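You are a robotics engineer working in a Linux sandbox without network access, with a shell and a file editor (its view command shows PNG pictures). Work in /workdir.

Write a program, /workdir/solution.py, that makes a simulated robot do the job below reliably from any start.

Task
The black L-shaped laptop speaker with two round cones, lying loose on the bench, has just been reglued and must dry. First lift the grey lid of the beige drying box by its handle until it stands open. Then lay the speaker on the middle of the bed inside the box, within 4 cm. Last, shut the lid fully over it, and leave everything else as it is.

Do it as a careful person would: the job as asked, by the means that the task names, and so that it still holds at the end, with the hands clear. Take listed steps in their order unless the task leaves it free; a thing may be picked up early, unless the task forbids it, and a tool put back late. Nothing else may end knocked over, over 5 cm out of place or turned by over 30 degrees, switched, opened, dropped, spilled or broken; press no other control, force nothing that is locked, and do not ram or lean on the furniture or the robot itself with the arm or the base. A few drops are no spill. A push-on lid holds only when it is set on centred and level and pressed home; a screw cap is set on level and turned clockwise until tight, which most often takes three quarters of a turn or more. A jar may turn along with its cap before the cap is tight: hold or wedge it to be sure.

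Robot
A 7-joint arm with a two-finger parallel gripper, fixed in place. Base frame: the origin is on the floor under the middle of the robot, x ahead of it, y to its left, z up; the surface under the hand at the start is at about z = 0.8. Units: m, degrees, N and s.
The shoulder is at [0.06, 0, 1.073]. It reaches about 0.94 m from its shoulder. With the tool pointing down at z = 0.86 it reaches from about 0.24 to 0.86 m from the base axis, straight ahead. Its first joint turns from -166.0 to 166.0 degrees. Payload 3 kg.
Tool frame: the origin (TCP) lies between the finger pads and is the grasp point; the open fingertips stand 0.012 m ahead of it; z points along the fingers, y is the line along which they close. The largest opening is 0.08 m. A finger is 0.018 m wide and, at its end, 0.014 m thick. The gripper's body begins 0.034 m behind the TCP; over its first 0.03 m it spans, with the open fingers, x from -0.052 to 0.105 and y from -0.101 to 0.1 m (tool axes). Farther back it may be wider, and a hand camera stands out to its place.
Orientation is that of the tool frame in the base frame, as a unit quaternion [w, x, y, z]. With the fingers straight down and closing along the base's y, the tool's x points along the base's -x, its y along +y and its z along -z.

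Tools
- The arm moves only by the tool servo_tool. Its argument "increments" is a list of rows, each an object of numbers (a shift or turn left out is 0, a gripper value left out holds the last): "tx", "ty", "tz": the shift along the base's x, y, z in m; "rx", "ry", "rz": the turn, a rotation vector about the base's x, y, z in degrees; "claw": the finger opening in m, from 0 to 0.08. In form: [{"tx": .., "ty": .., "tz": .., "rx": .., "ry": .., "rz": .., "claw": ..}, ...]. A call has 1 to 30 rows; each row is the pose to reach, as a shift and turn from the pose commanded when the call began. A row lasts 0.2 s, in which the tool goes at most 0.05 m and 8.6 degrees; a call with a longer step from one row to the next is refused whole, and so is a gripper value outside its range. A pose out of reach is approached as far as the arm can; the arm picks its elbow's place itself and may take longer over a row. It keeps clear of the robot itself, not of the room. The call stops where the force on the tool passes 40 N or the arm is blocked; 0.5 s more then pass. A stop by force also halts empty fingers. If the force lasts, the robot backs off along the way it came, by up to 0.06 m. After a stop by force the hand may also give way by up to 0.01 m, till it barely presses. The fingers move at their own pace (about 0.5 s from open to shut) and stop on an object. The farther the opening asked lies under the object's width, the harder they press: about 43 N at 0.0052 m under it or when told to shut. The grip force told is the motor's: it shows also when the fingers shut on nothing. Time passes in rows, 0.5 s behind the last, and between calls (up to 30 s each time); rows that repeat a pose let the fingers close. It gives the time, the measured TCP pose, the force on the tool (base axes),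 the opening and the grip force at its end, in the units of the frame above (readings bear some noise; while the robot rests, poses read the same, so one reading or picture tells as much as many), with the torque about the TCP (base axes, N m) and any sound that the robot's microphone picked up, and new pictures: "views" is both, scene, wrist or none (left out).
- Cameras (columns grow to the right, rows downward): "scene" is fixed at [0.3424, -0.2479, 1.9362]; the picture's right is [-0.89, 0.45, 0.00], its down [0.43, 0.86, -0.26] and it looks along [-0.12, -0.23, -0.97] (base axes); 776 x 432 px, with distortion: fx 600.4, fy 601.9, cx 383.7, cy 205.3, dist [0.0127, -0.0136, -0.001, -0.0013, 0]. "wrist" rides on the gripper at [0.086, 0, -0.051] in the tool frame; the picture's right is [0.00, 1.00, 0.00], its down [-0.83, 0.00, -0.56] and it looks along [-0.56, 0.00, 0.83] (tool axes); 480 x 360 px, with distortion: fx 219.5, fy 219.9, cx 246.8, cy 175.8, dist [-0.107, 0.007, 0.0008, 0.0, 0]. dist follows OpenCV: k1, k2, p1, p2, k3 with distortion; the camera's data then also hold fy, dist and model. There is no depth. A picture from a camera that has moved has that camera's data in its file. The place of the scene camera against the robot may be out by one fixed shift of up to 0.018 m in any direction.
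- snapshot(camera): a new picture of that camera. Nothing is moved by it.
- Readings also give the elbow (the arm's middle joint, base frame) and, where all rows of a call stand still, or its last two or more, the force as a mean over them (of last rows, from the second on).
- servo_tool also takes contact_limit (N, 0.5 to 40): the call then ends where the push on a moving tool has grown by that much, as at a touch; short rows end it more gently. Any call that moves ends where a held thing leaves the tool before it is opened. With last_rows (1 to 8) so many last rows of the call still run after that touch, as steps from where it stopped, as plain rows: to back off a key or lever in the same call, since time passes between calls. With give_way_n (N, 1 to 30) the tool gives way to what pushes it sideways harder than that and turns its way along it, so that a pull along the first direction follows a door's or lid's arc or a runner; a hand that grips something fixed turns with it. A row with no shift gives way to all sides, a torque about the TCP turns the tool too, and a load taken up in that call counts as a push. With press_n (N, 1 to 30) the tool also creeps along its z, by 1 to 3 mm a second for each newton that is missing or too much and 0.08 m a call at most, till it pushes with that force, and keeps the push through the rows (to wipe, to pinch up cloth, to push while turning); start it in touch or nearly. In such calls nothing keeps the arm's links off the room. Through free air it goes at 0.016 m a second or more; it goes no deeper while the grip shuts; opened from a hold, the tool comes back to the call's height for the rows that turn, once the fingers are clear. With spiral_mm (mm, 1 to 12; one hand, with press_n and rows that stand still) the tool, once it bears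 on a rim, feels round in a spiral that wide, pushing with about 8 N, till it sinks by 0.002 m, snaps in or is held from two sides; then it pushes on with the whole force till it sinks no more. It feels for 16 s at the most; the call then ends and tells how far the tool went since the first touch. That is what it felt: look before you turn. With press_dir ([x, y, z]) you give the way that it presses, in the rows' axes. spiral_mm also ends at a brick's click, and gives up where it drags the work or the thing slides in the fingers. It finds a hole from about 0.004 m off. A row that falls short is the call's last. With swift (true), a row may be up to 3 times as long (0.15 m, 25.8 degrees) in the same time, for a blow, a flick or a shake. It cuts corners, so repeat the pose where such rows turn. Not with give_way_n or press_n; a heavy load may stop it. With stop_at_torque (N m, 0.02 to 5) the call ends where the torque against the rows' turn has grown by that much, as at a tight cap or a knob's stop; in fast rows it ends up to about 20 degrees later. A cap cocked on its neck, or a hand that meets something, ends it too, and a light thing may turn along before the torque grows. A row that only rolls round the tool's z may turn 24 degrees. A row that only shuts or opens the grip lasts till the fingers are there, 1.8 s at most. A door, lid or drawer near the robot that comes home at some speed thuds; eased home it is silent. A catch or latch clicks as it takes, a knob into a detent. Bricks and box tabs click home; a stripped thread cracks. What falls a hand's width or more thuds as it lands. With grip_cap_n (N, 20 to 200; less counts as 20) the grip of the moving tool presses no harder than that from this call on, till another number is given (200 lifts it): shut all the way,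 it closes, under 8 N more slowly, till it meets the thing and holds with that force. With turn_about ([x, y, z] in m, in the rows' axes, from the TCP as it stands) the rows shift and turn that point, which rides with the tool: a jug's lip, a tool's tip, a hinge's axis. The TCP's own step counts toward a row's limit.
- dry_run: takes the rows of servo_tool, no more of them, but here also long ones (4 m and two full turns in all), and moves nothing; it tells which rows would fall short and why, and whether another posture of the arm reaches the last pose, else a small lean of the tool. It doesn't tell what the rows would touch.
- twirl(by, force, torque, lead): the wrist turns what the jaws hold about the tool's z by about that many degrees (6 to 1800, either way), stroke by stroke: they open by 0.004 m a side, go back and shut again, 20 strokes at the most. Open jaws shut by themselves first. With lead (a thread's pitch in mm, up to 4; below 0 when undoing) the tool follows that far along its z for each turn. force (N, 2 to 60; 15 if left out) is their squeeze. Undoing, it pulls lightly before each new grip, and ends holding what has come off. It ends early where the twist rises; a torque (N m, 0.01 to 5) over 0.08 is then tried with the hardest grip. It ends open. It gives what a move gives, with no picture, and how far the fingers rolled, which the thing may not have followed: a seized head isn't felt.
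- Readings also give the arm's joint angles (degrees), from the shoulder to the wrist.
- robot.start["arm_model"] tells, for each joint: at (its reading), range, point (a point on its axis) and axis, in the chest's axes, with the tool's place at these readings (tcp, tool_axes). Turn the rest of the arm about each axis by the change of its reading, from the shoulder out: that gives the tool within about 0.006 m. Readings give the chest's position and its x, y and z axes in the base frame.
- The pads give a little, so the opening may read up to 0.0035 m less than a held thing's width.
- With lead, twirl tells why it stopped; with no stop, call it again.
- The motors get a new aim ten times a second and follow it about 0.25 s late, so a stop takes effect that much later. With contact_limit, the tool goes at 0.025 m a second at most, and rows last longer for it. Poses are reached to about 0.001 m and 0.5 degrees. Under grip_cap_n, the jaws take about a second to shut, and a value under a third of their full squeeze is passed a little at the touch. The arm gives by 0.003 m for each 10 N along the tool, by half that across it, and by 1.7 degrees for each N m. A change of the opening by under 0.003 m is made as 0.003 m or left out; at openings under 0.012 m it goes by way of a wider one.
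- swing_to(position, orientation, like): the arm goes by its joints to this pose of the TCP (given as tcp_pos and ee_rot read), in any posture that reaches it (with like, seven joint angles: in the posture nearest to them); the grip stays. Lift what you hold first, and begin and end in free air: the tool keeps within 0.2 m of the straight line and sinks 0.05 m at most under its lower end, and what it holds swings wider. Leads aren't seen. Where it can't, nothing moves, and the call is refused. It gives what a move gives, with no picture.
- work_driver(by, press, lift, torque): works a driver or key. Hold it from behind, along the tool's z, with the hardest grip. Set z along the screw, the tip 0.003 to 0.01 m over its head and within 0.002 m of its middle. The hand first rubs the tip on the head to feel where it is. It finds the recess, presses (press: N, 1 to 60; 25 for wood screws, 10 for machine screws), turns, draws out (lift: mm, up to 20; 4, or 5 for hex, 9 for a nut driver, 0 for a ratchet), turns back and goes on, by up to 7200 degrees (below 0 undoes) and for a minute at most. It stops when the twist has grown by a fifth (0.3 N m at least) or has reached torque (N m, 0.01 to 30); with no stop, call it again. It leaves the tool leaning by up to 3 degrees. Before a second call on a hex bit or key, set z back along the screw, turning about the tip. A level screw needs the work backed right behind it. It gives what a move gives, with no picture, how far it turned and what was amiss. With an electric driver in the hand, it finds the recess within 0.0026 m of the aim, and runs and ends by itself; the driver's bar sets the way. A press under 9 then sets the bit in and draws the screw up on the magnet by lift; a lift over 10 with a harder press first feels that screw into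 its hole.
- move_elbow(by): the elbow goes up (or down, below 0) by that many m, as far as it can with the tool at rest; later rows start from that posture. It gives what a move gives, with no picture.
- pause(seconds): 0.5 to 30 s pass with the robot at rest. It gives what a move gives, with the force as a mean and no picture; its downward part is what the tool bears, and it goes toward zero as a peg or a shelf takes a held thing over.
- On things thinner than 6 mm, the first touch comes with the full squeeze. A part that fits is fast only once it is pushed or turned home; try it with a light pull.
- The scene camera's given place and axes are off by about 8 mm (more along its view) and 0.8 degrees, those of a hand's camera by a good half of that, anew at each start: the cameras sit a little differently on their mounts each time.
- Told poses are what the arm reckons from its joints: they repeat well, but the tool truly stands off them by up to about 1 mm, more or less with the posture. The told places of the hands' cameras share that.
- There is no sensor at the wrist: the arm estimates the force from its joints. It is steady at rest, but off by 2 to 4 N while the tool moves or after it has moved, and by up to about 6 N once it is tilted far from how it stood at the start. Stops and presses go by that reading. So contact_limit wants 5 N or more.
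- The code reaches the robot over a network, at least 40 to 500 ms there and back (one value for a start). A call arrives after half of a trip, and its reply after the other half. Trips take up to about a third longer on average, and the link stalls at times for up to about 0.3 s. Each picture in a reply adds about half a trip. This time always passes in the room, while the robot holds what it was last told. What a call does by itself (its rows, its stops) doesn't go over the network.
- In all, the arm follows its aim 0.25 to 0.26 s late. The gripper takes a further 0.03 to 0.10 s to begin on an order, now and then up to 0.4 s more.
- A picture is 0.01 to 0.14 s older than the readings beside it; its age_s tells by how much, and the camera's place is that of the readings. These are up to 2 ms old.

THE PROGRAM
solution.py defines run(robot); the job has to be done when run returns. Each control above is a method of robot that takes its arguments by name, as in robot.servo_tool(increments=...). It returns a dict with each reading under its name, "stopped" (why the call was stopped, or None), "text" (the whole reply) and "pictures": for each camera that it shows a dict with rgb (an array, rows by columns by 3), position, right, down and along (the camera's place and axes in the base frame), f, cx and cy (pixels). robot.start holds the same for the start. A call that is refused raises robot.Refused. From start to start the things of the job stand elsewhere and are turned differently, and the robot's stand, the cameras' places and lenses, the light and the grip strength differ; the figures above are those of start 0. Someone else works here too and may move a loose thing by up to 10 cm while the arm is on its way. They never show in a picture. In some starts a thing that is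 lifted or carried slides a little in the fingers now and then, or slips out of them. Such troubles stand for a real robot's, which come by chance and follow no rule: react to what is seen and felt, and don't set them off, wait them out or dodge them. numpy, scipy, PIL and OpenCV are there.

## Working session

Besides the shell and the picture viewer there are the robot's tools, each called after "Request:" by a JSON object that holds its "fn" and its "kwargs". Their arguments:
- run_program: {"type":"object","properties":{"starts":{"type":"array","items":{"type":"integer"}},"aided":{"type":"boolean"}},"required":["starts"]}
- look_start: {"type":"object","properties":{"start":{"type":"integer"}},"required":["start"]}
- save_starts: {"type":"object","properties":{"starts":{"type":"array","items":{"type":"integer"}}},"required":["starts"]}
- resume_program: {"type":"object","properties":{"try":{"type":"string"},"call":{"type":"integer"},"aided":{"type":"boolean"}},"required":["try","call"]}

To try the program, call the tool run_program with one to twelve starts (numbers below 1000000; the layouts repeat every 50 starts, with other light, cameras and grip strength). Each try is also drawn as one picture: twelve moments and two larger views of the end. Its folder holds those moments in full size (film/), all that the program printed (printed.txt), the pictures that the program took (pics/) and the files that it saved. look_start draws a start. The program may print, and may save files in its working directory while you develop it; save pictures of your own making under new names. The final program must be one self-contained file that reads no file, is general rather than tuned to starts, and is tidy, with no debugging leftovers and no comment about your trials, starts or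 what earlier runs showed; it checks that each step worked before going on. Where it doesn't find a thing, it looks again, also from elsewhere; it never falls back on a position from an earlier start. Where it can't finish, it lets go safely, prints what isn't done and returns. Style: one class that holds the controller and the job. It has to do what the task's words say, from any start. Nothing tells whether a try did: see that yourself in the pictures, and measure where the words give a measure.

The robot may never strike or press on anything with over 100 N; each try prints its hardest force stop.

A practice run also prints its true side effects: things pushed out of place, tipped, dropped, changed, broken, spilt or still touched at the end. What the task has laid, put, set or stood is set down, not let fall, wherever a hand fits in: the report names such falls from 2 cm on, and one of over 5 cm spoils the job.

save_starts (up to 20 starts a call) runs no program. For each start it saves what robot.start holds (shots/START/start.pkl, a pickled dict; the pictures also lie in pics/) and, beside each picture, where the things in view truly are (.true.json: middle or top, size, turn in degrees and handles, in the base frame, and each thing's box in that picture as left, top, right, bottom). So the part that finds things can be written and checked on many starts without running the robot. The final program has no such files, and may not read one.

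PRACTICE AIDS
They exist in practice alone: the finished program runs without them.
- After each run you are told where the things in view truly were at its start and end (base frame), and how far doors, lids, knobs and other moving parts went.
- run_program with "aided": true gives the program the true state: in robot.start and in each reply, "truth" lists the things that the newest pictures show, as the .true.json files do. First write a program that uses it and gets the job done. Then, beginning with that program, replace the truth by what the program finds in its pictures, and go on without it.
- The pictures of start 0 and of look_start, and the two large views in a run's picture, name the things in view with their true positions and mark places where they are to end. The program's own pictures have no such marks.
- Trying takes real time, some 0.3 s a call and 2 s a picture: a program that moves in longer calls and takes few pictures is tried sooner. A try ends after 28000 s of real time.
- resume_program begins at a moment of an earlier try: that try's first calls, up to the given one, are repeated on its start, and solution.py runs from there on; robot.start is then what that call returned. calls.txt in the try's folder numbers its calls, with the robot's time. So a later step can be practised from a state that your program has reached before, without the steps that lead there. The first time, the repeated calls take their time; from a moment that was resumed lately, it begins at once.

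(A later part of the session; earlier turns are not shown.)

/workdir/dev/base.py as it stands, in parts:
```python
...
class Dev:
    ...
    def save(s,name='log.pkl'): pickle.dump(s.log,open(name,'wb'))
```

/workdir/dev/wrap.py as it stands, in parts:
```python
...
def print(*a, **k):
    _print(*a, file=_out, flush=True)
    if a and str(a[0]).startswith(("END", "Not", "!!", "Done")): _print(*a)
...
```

Request:
{"fn": "run_program", "kwargs": {"starts": [40,41,42,43,44,45,46,47,48,49]}}

```text
start 40: the program ran to its end; ended at 170 s after 108 calls; force stops 0; side effects: none; picture: runs/028_start40/film.png
truly, at the start (base frame, m): glue drying box lid middle [0.878, 0.17, 0.866], turned to -0.0 degrees (shut 0.0, open 100.0); left-channel speaker middle [0.348, 0.216, 0.805], turned -49.0 degrees; glue drying box bed top [0.88, 0.17, 0.836], turned -90.0 degrees; bottom cover middle [0.601, 0.2, 0.802], turned -88.0 degrees; fault note middle [0.61, 0.32, 0.802], turned -82.0 degrees; index card middle [0.54, 0.465, 0.801], turned 0.0 degrees; rubber stamp middle [0.645, 0.435, 0.833], turned -90.0 degrees
truly, at the end (base frame, m): glue drying box lid middle [0.878, 0.17, 0.866], turned to -0.0 degrees (shut 0.0, open 100.0); glue drying box bed top [0.88, 0.17, 0.836], turned -90.0 degrees; bottom cover middle [0.601, 0.201, 0.802], turned -88.0 degrees; fault note middle [0.61, 0.32, 0.802], turned -82.0 degrees; screw tray middle [0.55, -0.105, 0.804], turned -90.0 degrees; right-hand laptop fan middle [0.37, -0.121, 0.804], turned -90.0 degrees; right-hand fan wheel middle [0.37, -0.12, 0.804], turned to -0.0 degrees (shut 0.0, open 360.0); rubber stamp middle [0.645, 0.435, 0.833], turned -90.0 degrees; index card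 middle [0.54, 0.465, 0.801], turned 0.0 degrees; star driver middle [0.775, -0.045, 0.872], turned -90.0 degrees; glue drying box power key middle [0.795, 0.273, 0.836], slid to -0.0 (shut 0.0, open 0.002); battery link middle [0.574, -0.139, 0.804], turned -82.0 degrees; five point driver middle [0.775, -0.081, 0.872], turned -90.0 degrees
truly, parts that move: glue drying box lid turns from 0 (shut) to 100 (open) degrees: -0 at the start, -0 to 98.7 on the way, -0 at the end; right-hand fan wheel turns from 0 (shut) to 360 (open) degrees: -0 at the start, -0 to -0 on the way, -0 at the end; glue drying box power key slides from 0 (shut) to 2 (open) mm: -0 at the start, -0 to -0 on the way, -0 at the end; desk lamp switch slides from 0 (shut) to 2 (open) mm: -0 at the start, -0 to -0 on the way, -0 at the end
Done: the speaker lies 0.006 m from the middle of the bed, and the lid is shut.

start 41: the program ran to its end; ended at 189 s after 108 calls; force stops 0; side effects: none; picture: runs/028_start41/film.png
truly, at the start (base frame, m): glue drying box lid middle [0.878, 0.12, 0.866], turned to -0.0 degrees (shut 0.0, open 100.0); left-channel speaker middle [0.353, 0.163, 0.805], turned -4.0 degrees; glue drying box bed top [0.88, 0.12, 0.836], turned -90.0 degrees; bottom cover middle [0.601, 0.15, 0.802], turned -88.0 degrees; fault note middle [0.61, 0.27, 0.802], turned -82.0 degrees; rubber stamp middle [0.645, 0.385, 0.833], turned -90.0 degrees; glue drying box power key middle [0.795, 0.223, 0.836], slid to -0.0 (shut 0.0, open 0.002)
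truly, at the end (base frame, m): glue drying box lid middle [0.878, 0.12, 0.866], turned to -0.0 degrees (shut 0.0, open 100.0); glue drying box bed top [0.879, 0.12, 0.836], turned -90.0 degrees; bottom cover middle [0.601, 0.15, 0.802], turned -88.0 degrees; fault note middle [0.61, 0.27, 0.802], turned -82.0 degrees; screw tray middle [0.55, -0.155, 0.804], turned -90.0 degrees; right-hand laptop fan middle [0.37, -0.171, 0.804], turned -90.0 degrees; right-hand fan wheel middle [0.37, -0.17, 0.804], turned to -0.0 degrees (shut 0.0, open 360.0); index card middle [0.54, 0.415, 0.801], turned 0.0 degrees; rubber stamp middle [0.645, 0.385, 0.833], turned -90.0 degrees; star driver middle [0.775, -0.095, 0.872], turned -90.0 degrees; glue drying box power key middle [0.795, 0.223, 0.836], slid to -0.0 (shut 0.0, open 0.002); battery link middle [0.574, -0.189, 0.804], turned -82.0 degrees; five point driver middle [0.775, -0.131, 0.872], turned -90.0 degrees
truly, parts that move: glue drying box lid turns from 0 (shut) to 100 (open) degrees: -0 at the start, -0 to 99 on the way, -0 at the end; glue drying box power key slides from 0 (shut) to 2 (open) mm: -0 at the start, -0 to -0 on the way, -0 at the end; right-hand fan wheel turns from 0 (shut) to 360 (open) degrees: -0 at the start, -0 to -0 on the way, -0 at the end; desk lamp switch slides from 0 (shut) to 2 (open) mm: -0 at the start, -0 to -0 on the way, -0 at the end
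Done: the speaker lies 0.003 m from the middle of the bed, and the lid is shut.

start 42: the program ran to its end; ended at 193 s after 124 calls; force stops 0; side effects: none; picture: runs/028_start42/film.png
truly, at the start (base frame, m): glue drying box lid middle [0.928, 0.07, 0.866], turned to -0.0 degrees (shut 0.0, open 100.0); left-channel speaker middle [0.372, 0.063, 0.805], turned -163.0 degrees; glue drying box bed top [0.93, 0.07, 0.836], turned -90.0 degrees; bottom cover middle [0.651, 0.1, 0.802], turned -88.0 degrees; fault note middle [0.66, 0.22, 0.802], turned -82.0 degrees; index card middle [0.59, 0.365, 0.801], turned 0.0 degrees; rubber stamp middle [0.695, 0.335, 0.833], turned -90.0 degrees
truly, at the end (base frame, m): glue drying box lid middle [0.928, 0.07, 0.866], turned to -0.0 degrees (shut 0.0, open 100.0); glue drying box bed top [0.93, 0.07, 0.836], turned -90.0 degrees; bottom cover middle [0.651, 0.1, 0.802], turned -88.0 degrees; fault note middle [0.66, 0.22, 0.802], turned -82.0 degrees; screw tray middle [0.6, -0.205, 0.804], turned -90.0 degrees; right-hand laptop fan middle [0.42, -0.221, 0.804], turned -90.0 degrees; right-hand fan wheel middle [0.42, -0.22, 0.804], turned to -0.0 degrees (shut 0.0, open 360.0); rubber stamp middle [0.695, 0.335, 0.833], turned -90.0 degrees; index card middle [0.59, 0.365, 0.801], turned 0.0 degrees; star driver middle [0.825, -0.145, 0.872], turned -90.0 degrees; glue drying box power key middle [0.845, 0.173, 0.836], slid to -0.0 (shut 0.0, open 0.002); battery link middle [0.624, -0.239, 0.804], turned -82.0 degrees; five point driver middle [0.825, -0.181, 0.872], turned -90.0 degrees
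truly, parts that move: glue drying box lid turns from 0 (shut) to 100 (open) degrees: -0 at the start, -0 to 99 on the way, -0 at the end; right-hand fan wheel turns from 0 (shut) to 360 (open) degrees: -0 at the start, -0 to -0 on the way, -0 at the end; glue drying box power key slides from 0 (shut) to 2 (open) mm: -0 at the start, -0 to -0 on the way, -0 at the end; desk lamp switch slides from 0 (shut) to 2 (open) mm: -0 at the start, -0 to -0 on the way, -0 at the end
Done: the speaker lies 0.005 m from the middle of the bed, and the lid is shut.

start 43: the program ran to its end; ended at 211 s after 124 calls; force stops 0; side effects: none; picture: runs/028_start43/film.png
truly, at the start (base frame, m): glue drying box lid middle [0.878, 0.22, 0.866], turned to -0.0 degrees (shut 0.0, open 100.0); left-channel speaker middle [0.262, 0.228, 0.805], turned 53.0 degrees; glue drying box bed top [0.88, 0.22, 0.836], turned -90.0 degrees; right-hand laptop fan middle [0.37, -0.071, 0.804], turned -90.0 degrees; right-hand fan wheel middle [0.37, -0.07, 0.804], turned to -0.0 degrees (shut 0.0, open 360.0); screw tray middle [0.55, -0.055, 0.804], turned -90.0 degrees; bottom cover middle [0.601, 0.25, 0.802], turned -88.0 degrees; battery link middle [0.574, -0.089, 0.804], turned -82.0 degrees
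truly, at the end (base frame, m): glue drying box lid middle [0.878, 0.22, 0.866], turned to -0.0 degrees (shut 0.0, open 100.0); glue drying box bed top [0.88, 0.22, 0.836], turned -90.0 degrees; bottom cover middle [0.601, 0.25, 0.802], turned -88.0 degrees; fault note middle [0.61, 0.37, 0.802], turned -82.0 degrees; screw tray middle [0.55, -0.055, 0.804], turned -90.0 degrees; right-hand laptop fan middle [0.37, -0.071, 0.804], turned -90.0 degrees; right-hand fan wheel middle [0.37, -0.07, 0.804], turned to -0.0 degrees (shut 0.0, open 360.0); index card middle [0.54, 0.515, 0.801], turned 0.0 degrees; rubber stamp middle [0.645, 0.485, 0.833], turned -90.0 degrees; star driver middle [0.775, 0.005, 0.872], turned -90.0 degrees; glue drying box power key middle [0.795, 0.323, 0.836], slid to -0.0 (shut 0.0, open 0.002); battery link middle [0.574, -0.089, 0.804], turned -82.0 degrees; five point driver middle [0.775, -0.031, 0.872], turned -90.0 degrees
truly, parts that move: glue drying box lid turns from 0 (shut) to 100 (open) degrees: -0 at the start, -0 to 98.1 on the way, -0 at the end; right-hand fan wheel turns from 0 (shut) to 360 (open) degrees: -0 at the start, -0 to -0 on the way, -0 at the end; glue drying box power key slides from 0 (shut) to 2 (open) mm: -0 at the start, -0 to -0 on the way, -0 at the end; desk lamp switch slides from 0 (shut) to 2 (open) mm: -0 at the start, -0 to -0 on the way, -0 at the end
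Done: the speaker lies 0.003 m from the middle of the bed, and the lid is shut.

start 44: the program ran to its end; ended at 187 s after 109 calls; force stops 0; side effects: none; picture: runs/028_start44/film.png
truly, at the start (base frame, m): glue drying box lid middle [0.878, 0.12, 0.866], turned to -0.0 degrees (shut 0.0, open 100.0); left-channel speaker middle [0.379, 0.224, 0.805], turned -51.0 degrees; glue drying box bed top [0.88, 0.12, 0.836], turned -90.0 degrees; index card middle [0.54, 0.415, 0.801], turned 0.0 degrees; rubber stamp middle [0.645, 0.385, 0.833], turned -90.0 degrees
truly, at the end (base frame, m): glue drying box lid middle [0.878, 0.12, 0.866], turned to -0.0 degrees (shut 0.0, open 100.0); glue drying box bed top [0.88, 0.12, 0.836], turned -90.0 degrees; bottom cover middle [0.601, 0.15, 0.802], turned -88.0 degrees; fault note middle [0.61, 0.27, 0.802], turned -82.0 degrees; screw tray middle [0.55, -0.155, 0.804], turned -90.0 degrees; right-hand laptop fan middle [0.37, -0.171, 0.804], turned -90.0 degrees; right-hand fan wheel middle [0.37, -0.17, 0.804], turned to -0.0 degrees (shut 0.0, open 360.0); index card middle [0.54, 0.415, 0.801], turned 0.0 degrees; rubber stamp middle [0.645, 0.385, 0.833], turned -90.0 degrees; star driver middle [0.775, -0.095, 0.872], turned -90.0 degrees; glue drying box power key middle [0.795, 0.223, 0.836], slid to -0.0 (shut 0.0, open 0.002); battery link middle [0.574, -0.189, 0.804], turned -82.0 degrees; five point driver middle [0.775, -0.131, 0.872], turned -90.0 degrees
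truly, parts that move: glue drying box lid turns from 0 (shut) to 100 (open) degrees: -0 at the start, -0 to 98.6 on the way, -0 at the end; right-hand fan wheel turns from 0 (shut) to 360 (open) degrees: -0 at the start, -0 to -0 on the way, -0 at the end; glue drying box power key slides from 0 (shut) to 2 (open) mm: -0 at the start, -0 to -0 on the way, -0 at the end; desk lamp switch slides from 0 (shut) to 2 (open) mm: -0 at the start, -0 to -0 on the way, -0 at the end
Done: the speaker lies 0.006 m from the middle of the bed, and the lid is shut.

start 45: the program ran to its end; ended at 246 s after 130 calls; force stops 0; side effects: none; picture: runs/028_start45/film.png
truly, at the start (base frame, m): glue drying box lid middle [0.878, 0.02, 0.866], turned to -0.0 degrees (shut 0.0, open 100.0); left-channel speaker middle [0.315, -0.127, 0.805], turned -50.0 degrees; bottom cover middle [0.601, 0.05, 0.802], turned -88.0 degrees; fault note middle [0.61, 0.17, 0.802], turned -82.0 degrees; index card middle [0.54, 0.315, 0.801], turned 0.0 degrees; rubber stamp middle [0.645, 0.285, 0.833], turned -90.0 degrees
truly, at the end (base frame, m): glue drying box lid middle [0.878, 0.02, 0.866], turned to -0.0 degrees (shut 0.0, open 100.0); bottom cover middle [0.601, 0.05, 0.802], turned -88.0 degrees; fault note middle [0.61, 0.17, 0.802], turned -82.0 degrees; screw tray middle [0.55, -0.255, 0.804], turned -90.0 degrees; right-hand laptop fan middle [0.37, -0.271, 0.804], turned -90.0 degrees; right-hand fan wheel middle [0.37, -0.27, 0.804], turned to -0.0 degrees (shut 0.0, open 360.0); index card middle [0.54, 0.315, 0.801], turned 0.0 degrees; rubber stamp middle [0.645, 0.285, 0.833], turned -90.0 degrees; star driver middle [0.775, -0.195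, 0.872], turned -90.0 degrees; glue drying box power key middle [0.795, 0.123, 0.836], slid to -0.0 (shut 0.0, open 0.002); battery link middle [0.574, -0.289, 0.804], turned -82.0 degrees; five point driver middle [0.775, -0.231, 0.872], turned -90.0 degrees
truly, parts that move: glue drying box lid turns from 0 (shut) to 100 (open) degrees: -0 at the start, -0 to 98.6 on the way, -0 at the end; right-hand fan wheel turns from 0 (shut) to 360 (open) degrees: -0 at the start, -0 to -0 on the way, -0 at the end; glue drying box power key slides from 0 (shut) to 2 (open) mm: -0 at the start, -0 to -0 on the way, -0 at the end; desk lamp switch slides from 0 (shut) to 2 (open) mm: -0 at the start, -0 to -0 on the way, -0 at the end; laptop lid turns from 0 (shut) to 125 (open) degrees: -0 at the start, -0 to -0 on the way, -0 at the end
Done: the speaker lies 0.003 m from the middle of the bed, and the lid is shut.

start 46: the program ran to its end; ended at 172 s after 109 calls; force stops 0; side effects: none; picture: runs/028_start46/film.png
truly, at the start (base frame, m): glue drying box lid middle [0.878, 0.12, 0.866], turned to -0.0 degrees (shut 0.0, open 100.0); left-channel speaker middle [0.332, -0.072, 0.805], turned -171.0 degrees; glue drying box bed top [0.88, 0.12, 0.836], turned -90.0 degrees; right-hand fan wheel middle [0.37, -0.17, 0.804], turned to -0.0 degrees (shut 0.0, open 360.0); right-hand laptop fan middle [0.37, -0.171, 0.804], turned -90.0 degrees; screw tray middle [0.55, -0.155, 0.804], turned -90.0 degrees; battery link middle [0.574, -0.189, 0.804], turned -82.0 degrees
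truly, at the end (base frame, m): glue drying box lid middle [0.878, 0.12, 0.866], turned to -0.0 degrees (shut 0.0, open 100.0); glue drying box bed top [0.88, 0.12, 0.836], turned -90.0 degrees; bottom cover middle [0.601, 0.15, 0.802], turned -88.0 degrees; fault note middle [0.61, 0.27, 0.802], turned -82.0 degrees; screw tray middle [0.55, -0.155, 0.804], turned -90.0 degrees; right-hand laptop fan middle [0.37, -0.171, 0.804], turned -90.0 degrees; right-hand fan wheel middle [0.37, -0.17, 0.804], turned to -0.0 degrees (shut 0.0, open 360.0); index card middle [0.54, 0.415, 0.801], turned 0.0 degrees; rubber stamp middle [0.645, 0.385, 0.833], turned -90.0 degrees; star driver middle [0.775, -0.095, 0.872], turned -90.0 degrees; glue drying box power key middle [0.795, 0.223, 0.836], slid to -0.0 (shut 0.0, open 0.002); battery link middle [0.574, -0.189, 0.804], turned -82.0 degrees; five point driver middle [0.775, -0.131, 0.872], turned -90.0 degrees
truly, parts that move: glue drying box lid turns from 0 (shut) to 100 (open) degrees: -0 at the start, -0 to 98.7 on the way, -0 at the end; right-hand fan wheel turns from 0 (shut) to 360 (open) degrees: -0 at the start, -0 to -0 on the way, -0 at the end; glue drying box power key slides from 0 (shut) to 2 (open) mm: -0 at the start, -0 to -0 on the way, -0 at the end; desk lamp switch slides from 0 (shut) to 2 (open) mm: -0 at the start, -0 to -0 on the way, -0 at the end; laptop lid turns from 0 (shut) to 125 (open) degrees: -0 at the start, -0 to -0 on the way, -0 at the end
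Done: the speaker lies 0.002 m from the middle of the bed, and the lid is shut.

start 47: the program ran to its end; ended at 174 s after 108 calls; force stops 0; side effects: none; picture: runs/028_start47/film.png
truly, at the start (base frame, m): glue drying box lid middle [0.878, 0.12, 0.866], turned to -0.0 degrees (shut 0.0, open 100.0); left-channel speaker middle [0.351, 0.12, 0.805], turned -23.0 degrees; glue drying box bed top [0.88, 0.12, 0.836], turned -90.0 degrees; index card middle [0.54, 0.415, 0.801], turned 0.0 degrees; rubber stamp middle [0.645, 0.385, 0.833], turned -90.0 degrees; fault note middle [0.61, 0.27, 0.802], turned -82.0 degrees
truly, at the end (base frame, m): glue drying box lid middle [0.878, 0.12, 0.866], turned to -0.0 degrees (shut 0.0, open 100.0); glue drying box bed top [0.879, 0.12, 0.836], turned -90.0 degrees; bottom cover middle [0.601, 0.15, 0.802], turned -88.0 degrees; fault note middle [0.61, 0.27, 0.802], turned -82.0 degrees; screw tray middle [0.55, -0.155, 0.804], turned -90.0 degrees; right-hand laptop fan middle [0.37, -0.171, 0.804], turned -90.0 degrees; right-hand fan wheel middle [0.37, -0.17, 0.804], turned to -0.0 degrees (shut 0.0, open 360.0); index card middle [0.54, 0.415, 0.801], turned 0.0 degrees; rubber stamp middle [0.645, 0.385, 0.833], turned -90.0 degrees; star driver middle [0.775, -0.095, 0.872], turned -90.0 degrees; glue drying box power key middle [0.795, 0.223, 0.836], slid to -0.0 (shut 0.0, open 0.002); battery link middle [0.574, -0.189, 0.804], turned -82.0 degrees; five point driver middle [0.775, -0.131, 0.872], turned -90.0 degrees
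truly, parts that move: glue drying box lid turns from 0 (shut) to 100 (open) degrees: -0 at the start, -0 to 98.1 on the way, -0 at the end; right-hand fan wheel turns from 0 (shut) to 360 (open) degrees: -0 at the start, -0 to -0 on the way, -0 at the end; glue drying box power key slides from 0 (shut) to 2 (open) mm: -0 at the start, -0 to -0 on the way, -0 at the end; desk lamp switch slides from 0 (shut) to 2 (open) mm: -0 at the start, -0 to -0 on the way, -0 at the end
Done: the speaker lies 0.001 m from the middle of the bed, and the lid is shut.

start 48: the program ran to its end; ended at 210 s after 119 calls; force stops 0; side effects: none; picture: runs/028_start48/film.png
truly, at the start (base frame, m): glue drying box lid middle [0.878, -0.08, 0.866], turned to -0.0 degrees (shut 0.0, open 100.0); left-channel speaker middle [0.286, -0.254, 0.805], turned 168.0 degrees; glue drying box bed top [0.88, -0.08, 0.836], turned -90.0 degrees; right-hand laptop fan middle [0.37, -0.371, 0.804], turned -90.0 degrees; right-hand fan wheel middle [0.37, -0.37, 0.804], turned to -0.0 degrees (shut 0.0, open 360.0); screw tray middle [0.55, -0.355, 0.804], turned -90.0 degrees; battery link middle [0.574, -0.389, 0.804], turned -82.0 degrees; bottom cover middle [0.601, -0.05, 0.802], turned -88.0 degrees
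truly, at the end (base frame, m): glue drying box lid middle [0.878, -0.08, 0.866], turned to -0.0 degrees (shut 0.0, open 100.0); glue drying box bed top [0.88, -0.08, 0.836], turned -90.0 degrees; bottom cover middle [0.601, -0.05, 0.802], turned -88.0 degrees; fault note middle [0.61, 0.07, 0.802], turned -82.0 degrees; screw tray middle [0.55, -0.355, 0.804], turned -90.0 degrees; right-hand laptop fan middle [0.37, -0.371, 0.804], turned -90.0 degrees; right-hand fan wheel middle [0.37, -0.37, 0.804], turned to -0.0 degrees (shut 0.0, open 360.0); index card middle [0.54, 0.215, 0.801], turned 0.0 degrees; rubber stamp middle [0.645, 0.185, 0.833], turned -90.0 degrees; star driver middle [0.775, -0.295, 0.872], turned -90.0 degrees; glue drying box power key middle [0.795, 0.023, 0.836], slid to -0.0 (shut 0.0, open 0.002); battery link middle [0.574, -0.389, 0.804], turned -82.0 degrees; five point driver middle [0.775, -0.331, 0.872], turned -90.0 degrees
truly, parts that move: glue drying box lid turns from 0 (shut) to 100 (open) degrees: -0 at the start, -0 to 98.4 on the way, -0 at the end; right-hand fan wheel turns from 0 (shut) to 360 (open) degrees: -0 at the start, -0 to -0 on the way, -0 at the end; glue drying box power key slides from 0 (shut) to 2 (open) mm: -0 at the start, -0 to -0 on the way, -0 at the end; desk lamp switch slides from 0 (shut) to 2 (open) mm: -0 at the start, -0 to -0 on the way, -0 at the end
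Done: the speaker lies 0.005 m from the middle of the bed, and the lid is shut.

start 49: the program ran to its end; ended at 197 s after 118 calls; force stops 0; side effects: none; picture: runs/028_start49/film.png
truly, at the start (base frame, m): glue drying box lid middle [0.878, 0.07, 0.866], turned to -0.0 degrees (shut 0.0, open 100.0); left-channel speaker middle [0.318, 0.197, 0.805], turned 161.0 degrees; glue drying box bed top [0.88, 0.07, 0.836], turned -90.0 degrees
truly, at the end (base frame, m): glue drying box lid middle [0.878, 0.07, 0.866], turned to -0.0 degrees (shut 0.0, open 100.0); glue drying box bed top [0.88, 0.07, 0.836], turned -90.0 degrees; bottom cover middle [0.602, 0.101, 0.802], turned -88.0 degrees; fault note middle [0.611, 0.221, 0.802], turned -82.0 degrees; screw tray middle [0.55, -0.205, 0.804], turned -90.0 degrees; right-hand laptop fan middle [0.37, -0.221, 0.804], turned -90.0 degrees; right-hand fan wheel middle [0.37, -0.22, 0.804], turned to -0.0 degrees (shut 0.0, open 360.0); index card middle [0.54, 0.365, 0.801], turned 0.0 degrees; rubber stamp middle [0.645, 0.335, 0.833], turned -90.0 degrees; star driver middle [0.775, -0.145, 0.872], turned -90.0 degrees; glue drying box power key middle [0.795, 0.173, 0.836], slid to -0.0 (shut 0.0, open 0.002); battery link middle [0.574, -0.239, 0.804], turned -82.0 degrees; five point driver middle [0.775, -0.181, 0.872], turned -90.0 degrees
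truly, parts that move: glue drying box lid turns from 0 (shut) to 100 (open) degrees: -0 at the start, -0 to 98.2 on the way, -0 at the end; right-hand fan wheel turns from 0 (shut) to 360 (open) degrees: -0 at the start, -0 to -0 on the way, -0 at the end; glue drying box power key slides from 0 (shut) to 2 (open) mm: -0 at the start, -0 to -0 on the way, -0 at the end; desk lamp switch slides from 0 (shut) to 2 (open) mm: -0 at the start, -0 to -0 on the way, -0 at the end
Done: the speaker lies 0.005 m from the middle of the bed, and the lid is shut.
```

```bash
cd /workdir && python - <<'EOF'
import glob, json, numpy as np
from PIL import Image, ImageDraw
W,H=400,300
m=Image.new("RGB",(W*4,H*3))
for k,s in enumerate(range(40,50)):
    pics=sorted(glob.glob(f"runs/028_start{s}/pics/*_wrist.png"))
    im=Image.open(pics[-5]).convert("RGB").resize((W,H)); ImageDraw.Draw(im).text((4,4),f"{s} {pics[-5][-13:]}",fill=(255,255,0))
    m.paste(im,((k%4)*W,(k//4)*H))
m.save("dev/final_beds.png")
for s in range(40,50):
    L=[l.split() for l in open(f"runs/028_start{s}/calls.txt")]
    t=[0]+[float(l[1]) for l in L]
    print(s," ".join(f"{l[0]}{'m' if l[3]=='servo_tool' else l[3][0] if l[3]!='swing_to' else 'W'}" + (f"({t[i+1]-t[i]:.1f})" if l[3]=='servo_tool' else '') for i,l in enumerate(L) if 35<int(l[0])<len(L)-21))
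EOF
```

```text
40 36m(5.5) 37d 38m(2.8) 39s 40d 41m(1.7) 42s 43m(1.7) 44m(3.6) 45m(1.4) 46m(1.4) 47s 48d 49m(3.0) 50m(2.6) 51m(1.0) 52m(1.4) 53m(1.8) 54m(2.0) 55d 56m(1.6) 57s 58d 59m(1.7) 60s 61m(1.8) 62m(3.6) 63m(1.4) 64m(1.4) 65s 66d 67m(1.8) 68s 69d 70m(2.7) 71s 72d 73m(1.0) 74m(3.2) 75m(1.0) 76m(1.5) 77m(1.8) 78d 79m(3.2) 80s 81d 82m(3.2) 83s 84d 85m(3.2) 86s
41 36m(5.6) 37d 38m(2.9) 39s 40d 41m(2.0) 42s 43m(2.0) 44m(3.8) 45m(1.5) 46m(1.6) 47s 48d 49m(3.3) 50m(2.8) 51m(1.1) 52m(1.5) 53m(2.0) 54m(2.3) 55d 56m(3.9) 57s 58d 59m(1.8) 60s 61m(1.9) 62m(3.8) 63m(1.5) 64m(1.6) 65s 66d 67m(1.9) 68s 69d 70m(2.7) 71s 72d 73m(1.1) 74m(3.4) 75m(1.2) 76m(1.5) 77m(2.0) 78d 79m(3.3) 80s 81d 82m(3.3) 83s 84d 85m(3.4) 86s
42 36m(5.5) 37d 38m(3.2) 39s 40d 41m(1.8) 42s 43m(1.8) 44m(3.6) 45m(1.4) 46m(1.4) 47s 48d 49m(3.8) 50m(2.6) 51m(1.0) 52m(1.4) 53m(1.8) 54m(2.2) 55d 56m(3.2) 57s 58d 59m(1.6) 60s 61m(1.8) 62m(3.6) 63m(1.4) 64m(1.4) 65s 66d 67m(1.6) 68m(1.4) 69m(1.8) 70m(2.2) 71d 72m(1.8) 73s 74d 75m(1.6) 76s 77m(1.6) 78m(3.6) 79m(1.5) 80m(1.4) 81s 82d 83m(2.2) 84s 85d 86m(2.6) 87s 88d 89m(1.0) 90m(3.4) 91m(1.1) 92m(1.4) 93m(1.8) 94d 95m(3.2) 96s 97d 98m(3.2) 99s 100d 101m(3.2) 102s
43 36m(5.6) 37d 38m(2.5) 39s 40d 41m(1.6) 42s 43m(1.9) 44m(3.8) 45m(1.5) 46m(1.5) 47s 48d 49m(4.9) 50m(2.7) 51m(1.1) 52m(1.4) 53m(1.9) 54m(2.4) 55d 56m(3.9) 57s 58d 59m(1.7) 60s 61m(1.9) 62m(3.8) 63m(1.7) 64m(1.5) 65s 66d 67m(1.9) 68m(1.5) 69m(1.9) 70m(2.6) 71d 72m(2.1) 73s 74d 75m(1.7) 76s 77m(1.9) 78m(3.7) 79m(1.6) 80m(1.5) 81s 82d 83m(2.4) 84s 85d 86m(2.8) 87s 88d 89m(1.1) 90m(3.4) 91m(1.1) 92m(1.5) 93m(2.0) 94d 95m(3.3) 96s 97d 98m(3.4) 99s 100d 101m(3.3) 102s
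44 36m(5.6) 37d 38m(2.6) 39s 40d 41m(1.7) 42s 43m(1.9) 44m(3.8) 45m(1.6) 46m(1.5) 47s 48d 49m(3.1) 50m(2.9) 51m(1.1) 52m(1.5) 53m(2.0) 54m(2.1) 55d 56m(2.0) 57s 58d 59m(1.7) 60s 61m(2.0) 62m(3.7) 63m(1.5) 64m(1.5) 65s 66d 67m(1.9) 68s 69d 70m(2.7) 71s 72d 73m(1.1) 74m(3.3) 75m(1.7) 76m(1.1) 77m(2.0) 78m(1.9) 79d 80m(3.4) 81s 82d 83m(3.3) 84s 85d 86m(3.5) 87s
45 36m(5.9) 37d 38m(4.7) 39s 40d 41m(2.1) 42s 43m(3.6) 44W 45d 46m(2.4) 47s 48d 49m(2.0) 50s 51m(2.2) 52m(3.9) 53m(1.7) 54m(1.7) 55s 56d 57m(2.7) 58m(1.7) 59m(2.1) 60m(2.3) 61d 62m(3.5) 63s 64d 65m(1.8) 66s 67m(2.2) 68m(3.9) 69m(1.7) 70m(1.7) 71s 72d 73m(2.2) 74m(1.7) 75m(2.1) 76m(2.5) 77d 78m(2.3) 79s 80d 81m(2.0) 82s 83m(2.8) 84m(3.8) 85m(1.7) 86m(1.7) 87s 88d 89m(2.1) 90s 91d 92m(3.0) 93s 94d 95m(1.4) 96m(3.6) 97m(1.4) 98m(1.7) 99m(2.1) 100d 101m(3.5) 102s 103d 104m(3.6) 105s 106d 107m(3.5) 108s
46 36m(5.3) 37d 38m(3.9) 39s 40d 41m(1.8) 42s 43m(1.7) 44m(3.6) 45m(1.3) 46m(1.4) 47s 48d 49m(4.0) 50m(2.5) 51m(1.1) 52m(1.3) 53m(1.8) 54m(2.1) 55W 56d 57m(1.8) 58s 59d 60m(1.5) 61s 62m(1.6) 63m(3.6) 64m(1.3) 65m(1.4) 66s 67d 68m(1.7) 69s 70d 71m(2.6) 72s 73d 74m(1.0) 75m(3.4) 76m(1.0) 77m(1.3) 78m(1.8) 79d 80m(3.2) 81s 82d 83m(3.2) 84s 85d 86m(3.2) 87s
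47 36m(5.4) 37d 38m(3.2) 39s 40d 41m(2.4) 42s 43m(1.7) 44m(3.7) 45m(1.4) 46m(1.4) 47s 48d 49m(2.8) 50m(2.6) 51m(1.0) 52m(1.4) 53m(1.8) 54m(2.2) 55d 56m(3.8) 57s 58d 59m(1.6) 60s 61m(1.9) 62m(3.6) 63m(1.4) 64m(1.4) 65s 66d 67m(1.8) 68s 69d 70m(2.6) 71s 72d 73m(1.0) 74m(3.6) 75m(1.0) 76m(1.4) 77m(1.8) 78d 79m(3.2) 80s 81d 82m(3.2) 83s 84d 85m(3.2) 86s
48 36m(5.7) 37d 38m(4.9) 39s 40d 41m(2.0) 42s 43m(1.9) 44m(3.6) 45m(1.7) 46m(1.7) 47m(2.0) 48m(2.7) 49W 50d 51m(2.5) 52s 53d 54m(2.5) 55s 56m(1.9) 57m(3.7) 58m(1.5) 59m(1.5) 60s 61d 62m(3.7) 63m(1.5) 64m(1.9) 65m(2.1) 66d 67m(1.9) 68s 69d 70m(1.7) 71s 72m(1.8) 73m(3.8) 74m(1.5) 75m(1.5) 76s 77d 78m(2.3) 79s 80d 81m(2.8) 82s 83d 84m(1.1) 85m(3.4) 86m(1.1) 87m(1.6) 88m(1.9) 89d 90m(3.4) 91s 92d 93m(3.3) 94s 95d 96m(3.3) 97s
49 36m(5.5) 37d 38m(2.8) 39s 40d 41m(1.9) 42s 43m(1.8) 44m(3.6) 45m(1.5) 46m(1.4) 47s 48d 49m(3.9) 50m(2.6) 51m(1.1) 52m(1.4) 53m(1.9) 54m(2.0) 55d 56m(5.6) 57s 58d 59m(1.7) 60s 61m(1.8) 62m(3.2) 63m(1.8) 64m(2.1) 65d 66m(1.8) 67s 68d 69m(1.7) 70s 71m(1.8) 72m(3.7) 73m(1.4) 74m(1.5) 75s 76d 77m(2.4) 78s 79d 80m(2.7) 81s 82d 83m(1.0) 84m(3.5) 85m(1.0) 86m(1.3) 87m(1.9) 88d 89m(3.2) 90s 91d 92m(3.3) 93s 94d 95m(3.2) 96s
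```

View /workdir/dev/final_beds.png

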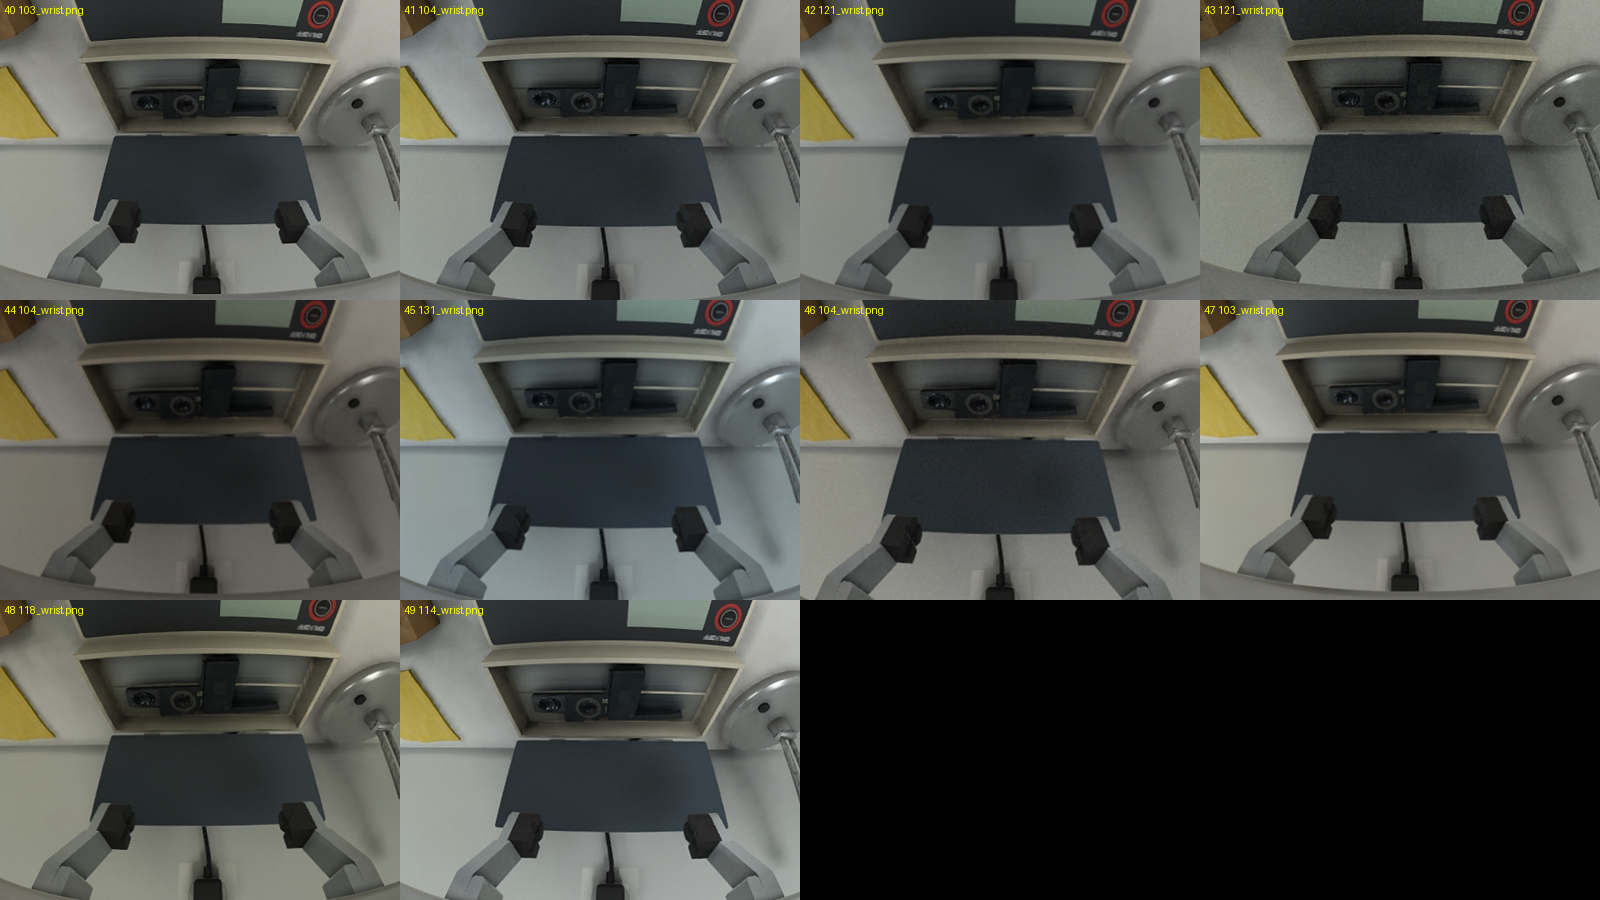

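```bash
cd /workdir && cp solution.py dev/final.py && md5sum dev/final.py && cat > solution.py <<'EOF'
def run(robot):
    s = robot.start
    print(s.get("stopped"), s["tcp_pos"], s["opening"], s["wrist_force"], s.get("sound"))
EOF
```

```text
342bd45fc4cc4e9608dd139af241767c  dev/final.py
```

Request:
{"fn": "resume_program", "kwargs": {"try": "028_start42", "call": 67}}

```text
start 42: the program ran to its end; ended at 112 s after 0 calls; force stops 0; side effects: none; picture: runs/029_start42/film.png
truly, at the start (base frame, m): glue drying box lid middle [0.928, 0.07, 0.866], turned to -0.0 degrees (shut 0.0, open 100.0); left-channel speaker middle [0.372, 0.063, 0.805], turned -163.0 degrees; glue drying box bed top [0.93, 0.07, 0.836], turned -90.0 degrees; bottom cover middle [0.651, 0.1, 0.802], turned -88.0 degrees; fault note middle [0.66, 0.22, 0.802], turned -82.0 degrees; index card middle [0.59, 0.365, 0.801], turned 0.0 degrees; rubber stamp middle [0.695, 0.335, 0.833], turned -90.0 degrees
truly, at the end (base frame, m): glue drying box lid middle [0.992, 0.07, 0.923], turned to 99.0 degrees (shut 0.0, open 100.0); left-channel speaker middle [0.703, 0.07, 0.808], turned -93.0 degrees; glue drying box bed top [0.93, 0.07, 0.836], turned -90.0 degrees; bottom cover middle [0.651, 0.1, 0.802], turned -88.0 degrees; fault note middle [0.66, 0.22, 0.802], turned -82.0 degrees; glue drying box power key middle [0.845, 0.173, 0.836], slid to -0.0 (shut 0.0, open 0.002); glue drying box middle [0.9, 0.07, 0.831], turned -90.0 degrees; rubber stamp middle [0.695, 0.335, 0.833], turned -90.0 degrees; star driver middle [0.825, -0.145, 0.872], turned -90.0 degrees; five point driver middle [0.825, -0.181, 0.872], turned -90.0 degrees; driver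 block middle [0.825, -0.2, 0.821], turned -90.0 degrees; index card middle [0.59, 0.365, 0.801], turned 0.0 degrees; ink pad middle [0.75, 0.395, 0.805], turned -90.0 degrees; screw tray middle [0.6, -0.205, 0.804], turned -90.0 degrees; desk lamp switch middle [0.958, 0.293, 0.822], slid to -0.0 (shut 0.0, open 0.002); cross driver middle [0.826, -0.217, 0.872], turned -90.0 degrees
truly, parts that move: glue drying box lid turns from 0 (shut) to 100 (open) degrees: -0 at the start, -0 to 99 on the way, 99 at the end; right-hand fan wheel turns from 0 (shut) to 360 (open) degrees: -0 at the start, -0 to -0 on the way, -0 at the end; glue drying box power key slides from 0 (shut) to 2 (open) mm: -0 at the start, -0 to -0 on the way, -0 at the end; desk lamp switch slides from 0 (shut) to 2 (open) mm: -0 at the start, -0 to -0 on the way, -0 at the end
stopped in row 6: the held thing left the tool; the commanded pose is now the measured one [0.7155, 0.086, 0.8411] 0.0 [1.0, -0.7, 0.9] None
```

Request:
{"fn": "resume_program", "kwargs": {"try": "028_start43", "call": 67}}

```text
start 43: the program ran to its end; ended at 122 s after 0 calls; force stops 0; side effects: none; picture: runs/030_start43/film.png
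truly, at the start (base frame, m): glue drying box lid middle [0.878, 0.22, 0.866], turned to -0.0 degrees (shut 0.0, open 100.0); left-channel speaker middle [0.262, 0.228, 0.805], turned 53.0 degrees; glue drying box bed top [0.88, 0.22, 0.836], turned -90.0 degrees; right-hand laptop fan middle [0.37, -0.071, 0.804], turned -90.0 degrees; right-hand fan wheel middle [0.37, -0.07, 0.804], turned to -0.0 degrees (shut 0.0, open 360.0); screw tray middle [0.55, -0.055, 0.804], turned -90.0 degrees; bottom cover middle [0.601, 0.25, 0.802], turned -88.0 degrees; battery link middle [0.574, -0.089, 0.804], turned -82.0 degrees
truly, at the end (base frame, m): glue drying box lid middle [0.941, 0.22, 0.923], turned to 98.1 degrees (shut 0.0, open 100.0); left-channel speaker middle [0.667, 0.219, 0.809], turned -94.0 degrees; glue drying box bed top [0.88, 0.22, 0.836], turned -90.0 degrees; bottom cover middle [0.601, 0.25, 0.802], turned -88.0 degrees; fault note middle [0.61, 0.37, 0.802], turned -82.0 degrees; glue drying box power key middle [0.795, 0.323, 0.836], slid to -0.0 (shut 0.0, open 0.002); glue drying box middle [0.85, 0.22, 0.831], turned -90.0 degrees; rubber stamp middle [0.645, 0.485, 0.833], turned -90.0 degrees; star driver middle [0.775, 0.005, 0.872], turned -90.0 degrees; five point driver middle [0.775, -0.031, 0.872], turned -90.0 degrees; driver block middle [0.775, -0.05, 0.821], turned -90.0 degrees; index card middle [0.54, 0.515, 0.801], turned 0.0 degrees; ink pad middle [0.7, 0.545, 0.805], turned -90.0 degrees; screw tray middle [0.55, -0.055, 0.804], turned -90.0 degrees; desk lamp switch middle [0.908, 0.443, 0.822], slid to -0.0 (shut 0.0, open 0.002); cross driver middle [0.776, -0.067, 0.872], turned -90.0 degrees
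truly, parts that move: glue drying box lid turns from 0 (shut) to 100 (open) degrees: -0 at the start, -0 to 98.1 on the way, 98.1 at the end; right-hand fan wheel turns from 0 (shut) to 360 (open) degrees: -0 at the start, -0 to -0 on the way, -0 at the end; glue drying box power key slides from 0 (shut) to 2 (open) mm: -0 at the start, -0 to -0 on the way, -0 at the end; desk lamp switch slides from 0 (shut) to 2 (open) mm: -0 at the start, -0 to -0 on the way, -0 at the end
stopped in row 6: the held thing left the tool; the commanded pose is now the measured one [0.6668, 0.2342, 0.8402] 0.0 [-0.3, -0.9, 1.1] None
```

Request:
{"fn": "resume_program", "kwargs": {"try": "028_start45", "call": 42}}

```text
start 45: the program ran to its end; ended at 89 s after 0 calls; force stops 0; side effects: none; picture: runs/031_start45/film.png
truly, at the start (base frame, m): glue drying box lid middle [0.878, 0.02, 0.866], turned to -0.0 degrees (shut 0.0, open 100.0); left-channel speaker middle [0.315, -0.127, 0.805], turned -50.0 degrees; bottom cover middle [0.601, 0.05, 0.802], turned -88.0 degrees; fault note middle [0.61, 0.17, 0.802], turned -82.0 degrees; index card middle [0.54, 0.315, 0.801], turned 0.0 degrees; rubber stamp middle [0.645, 0.285, 0.833], turned -90.0 degrees
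truly, at the end (base frame, m): glue drying box lid middle [0.942, 0.02, 0.923], turned to 98.5 degrees (shut 0.0, open 100.0); left-channel speaker middle [0.343, -0.044, 0.805], turned -44.0 degrees; glue drying box bed top [0.88, 0.02, 0.836], turned -90.0 degrees; right-hand laptop fan middle [0.37, -0.271, 0.804], turned -90.0 degrees; right-hand fan wheel middle [0.37, -0.27, 0.804], turned to -0.0 degrees (shut 0.0, open 360.0); screw tray middle [0.55, -0.255, 0.804], turned -90.0 degrees; battery link middle [0.574, -0.289, 0.804], turned -82.0 degrees; bottom cover middle [0.601, 0.05, 0.802], turned -88.0 degrees; port board middle [0.682, -0.392, 0.817], turned -90.0 degrees; star driver middle [0.775, -0.195, 0.872], turned -90.0 degrees; five point driver middle [0.775, -0.231, 0.872], turned -90.0 degrees; driver block middle [0.775, -0.25, 0.821], turned -90.0 degrees; cross driver middle [0.776, -0.267, 0.872], turned -90.0 degrees; flat driver middle [0.776, -0.304, 0.872], turned -90.0 degrees; fault note middle [0.61, 0.17, 0.802], turned -82.0 degrees; laptop middle [0.613, -0.55, 0.813], turned -90.0 degrees
truly, parts that move: glue drying box lid turns from 0 (shut) to 100 (open) degrees: -0 at the start, -0 to 98.5 on the way, 98.5 at the end; right-hand fan wheel turns from 0 (shut) to 360 (open) degrees: -0 at the start, -0 to -0 on the way, -0 at the end; glue drying box power key slides from 0 (shut) to 2 (open) mm: -0 at the start, -0 to -0 on the way, -0 at the end; desk lamp switch slides from 0 (shut) to 2 (open) mm: -0 at the start, -0 to -0 on the way, -0 at the end; laptop lid turns from 0 (shut) to 125 (open) degrees: -0 at the start, -0 to -0 on the way, -0 at the end
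None [0.3667, -0.1795, 0.8751] 0.0799 [0.5, -1.3, 1.9] None
```

Request:
{"fn": "resume_program", "kwargs": {"try": "028_start45", "call": 57}}

```text
start 45: the program ran to its end; ended at 117 s after 0 calls; force stops 0; side effects: none; picture: runs/032_start45/film.png
truly, at the start (base frame, m): glue drying box lid middle [0.878, 0.02, 0.866], turned to -0.0 degrees (shut 0.0, open 100.0); left-channel speaker middle [0.315, -0.127, 0.805], turned -50.0 degrees; bottom cover middle [0.601, 0.05, 0.802], turned -88.0 degrees; fault note middle [0.61, 0.17, 0.802], turned -82.0 degrees; index card middle [0.54, 0.315, 0.801], turned 0.0 degrees; rubber stamp middle [0.645, 0.285, 0.833], turned -90.0 degrees
truly, at the end (base frame, m): glue drying box lid middle [0.942, 0.02, 0.923], turned to 98.5 degrees (shut 0.0, open 100.0); left-channel speaker middle [0.343, -0.048, 0.805], turned -44.0 degrees; glue drying box bed top [0.88, 0.02, 0.836], turned -90.0 degrees; bottom cover middle [0.601, 0.05, 0.802], turned -88.0 degrees; screw tray middle [0.55, -0.255, 0.804], turned -90.0 degrees; star driver middle [0.775, -0.195, 0.872], turned -90.0 degrees; fault note middle [0.61, 0.17, 0.802], turned -82.0 degrees; battery link middle [0.574, -0.289, 0.804], turned -82.0 degrees; five point driver middle [0.775, -0.231, 0.872], turned -90.0 degrees; driver block middle [0.775, -0.25, 0.821], turned -90.0 degrees; glue drying box middle [0.85, 0.02, 0.831], turned -90.0 degrees; glue drying box power key middle [0.795, 0.123, 0.836], slid to -0.0 (shut 0.0, open 0.002); cross driver middle [0.776, -0.267, 0.872], turned -90.0 degrees; flat driver middle [0.776, -0.304, 0.872], turned -90.0 degrees; right-hand laptop fan middle [0.37,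 -0.271, 0.804], turned -90.0 degrees; right-hand fan wheel middle [0.37, -0.27, 0.804], turned to -0.0 degrees (shut 0.0, open 360.0)
truly, parts that move: glue drying box lid turns from 0 (shut) to 100 (open) degrees: -0 at the start, -0 to 98.5 on the way, 98.5 at the end; right-hand fan wheel turns from 0 (shut) to 360 (open) degrees: -0 at the start, -0 to -0 on the way, -0 at the end; glue drying box power key slides from 0 (shut) to 2 (open) mm: -0 at the start, -0 to -0 on the way, -0 at the end
None [0.606, -0.0562, 0.8392] 0.0 [-1.1, 0.5, -1.2] None
```

Request:
{"fn": "resume_program", "kwargs": {"try": "028_start45", "call": 73}}

```text
start 45: the program ran to its end; ended at 145 s after 0 calls; force stops 0; side effects: none; picture: runs/033_start45/film.png
truly, at the start (base frame, m): glue drying box lid middle [0.878, 0.02, 0.866], turned to -0.0 degrees (shut 0.0, open 100.0); left-channel speaker middle [0.315, -0.127, 0.805], turned -50.0 degrees; bottom cover middle [0.601, 0.05, 0.802], turned -88.0 degrees; fault note middle [0.61, 0.17, 0.802], turned -82.0 degrees; index card middle [0.54, 0.315, 0.801], turned 0.0 degrees; rubber stamp middle [0.645, 0.285, 0.833], turned -90.0 degrees
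truly, at the end (base frame, m): glue drying box lid middle [0.942, 0.02, 0.923], turned to 98.5 degrees (shut 0.0, open 100.0); glue drying box bed top [0.88, 0.02, 0.836], turned -90.0 degrees; bottom cover middle [0.601, 0.051, 0.802], turned -88.0 degrees; glue drying box power key middle [0.795, 0.123, 0.836], slid to -0.0 (shut 0.0, open 0.002); glue drying box middle [0.85, 0.02, 0.831], turned -90.0 degrees; fault note middle [0.61, 0.171, 0.802], turned -82.0 degrees; rubber stamp middle [0.645, 0.285, 0.833], turned -90.0 degrees; star driver middle [0.775, -0.195, 0.872], turned -90.0 degrees; five point driver middle [0.775, -0.231, 0.872], turned -90.0 degrees; desk lamp switch middle [0.908, 0.243, 0.822], slid to -0.0 (shut 0.0, open 0.002); driver block middle [0.775, -0.25, 0.821], turned -90.0 degrees; ink pad middle [0.7, 0.345, 0.805], turned -90.0 degrees; glue drying box cord middle [1.012, 0.027, 0.861]; desk lamp middle [0.836, 0.29, 1.028], turned -90.0 degrees; index card middle [0.54, 0.315, 0.801], turned 0.0 degrees; cross driver middle [0.776, -0.267, 0.872], turned -90.0 degrees
truly, parts that move: glue drying box lid turns from 0 (shut) to 100 (open) degrees: -0 at the start, -0 to 98.5 on the way, 98.5 at the end; glue drying box power key slides from 0 (shut) to 2 (open) mm: -0 at the start, -0 to -0 on the way, -0 at the end; right-hand fan wheel turns from 0 (shut) to 360 (open) degrees: -0 at the start, -0 to -0 on the way, -0 at the end; desk lamp switch slides from 0 (shut) to 2 (open) mm: -0 at the start, -0 to -0 on the way, -0 at the end
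None [0.6991, 0.0426, 0.8393] 0.0 [-0.3, -0.9, 0.7] None
```

Request:
{"fn": "resume_program", "kwargs": {"try": "028_start48", "call": 45}}

```text
start 48: the program ran to its end; ended at 92 s after 0 calls; force stops 0; side effects: speaker is still touched; picture: runs/034_start48/film.png
truly, at the start (base frame, m): glue drying box lid middle [0.878, -0.08, 0.866], turned to -0.0 degrees (shut 0.0, open 100.0); left-channel speaker middle [0.286, -0.254, 0.805], turned 168.0 degrees; glue drying box bed top [0.88, -0.08, 0.836], turned -90.0 degrees; right-hand laptop fan middle [0.37, -0.371, 0.804], turned -90.0 degrees; right-hand fan wheel middle [0.37, -0.37, 0.804], turned to -0.0 degrees (shut 0.0, open 360.0); screw tray middle [0.55, -0.355, 0.804], turned -90.0 degrees; battery link middle [0.574, -0.389, 0.804], turned -82.0 degrees; bottom cover middle [0.601, -0.05, 0.802], turned -88.0 degrees
truly, at the end (base frame, m): glue drying box lid middle [0.941, -0.08, 0.923], turned to 98.3 degrees (shut 0.0, open 100.0); left-channel speaker middle [0.351, -0.247, 0.806], turned -177.0 degrees; glue drying box bed top [0.88, -0.08, 0.836], turned -90.0 degrees; right-hand laptop fan middle [0.37, -0.371, 0.804], turned -90.0 degrees; right-hand fan wheel middle [0.37, -0.37, 0.804], turned to -0.0 degrees (shut 0.0, open 360.0); screw tray middle [0.55, -0.355, 0.804], turned -90.0 degrees; battery link middle [0.574, -0.389, 0.804], turned -82.0 degrees; bottom cover middle [0.601, -0.05, 0.802], turned -88.0 degrees
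truly, parts that move: glue drying box lid turns from 0 (shut) to 100 (open) degrees: -0 at the start, -0 to 98.3 on the way, 98.3 at the end; right-hand fan wheel turns from 0 (shut) to 360 (open) degrees: -0 at the start, -0 to -0 on the way, -0 at the end; glue drying box power key slides from 0 (shut) to 2 (open) mm: -0 at the start, -0 to -0 on the way, -0 at the end; desk lamp switch slides from 0 (shut) to 2 (open) mm: -0 at the start, -0 to -0 on the way, -0 at the end
None [0.253, -0.2619, 0.8199] 0.0 [1.0, 0.4, 1.0] None
```

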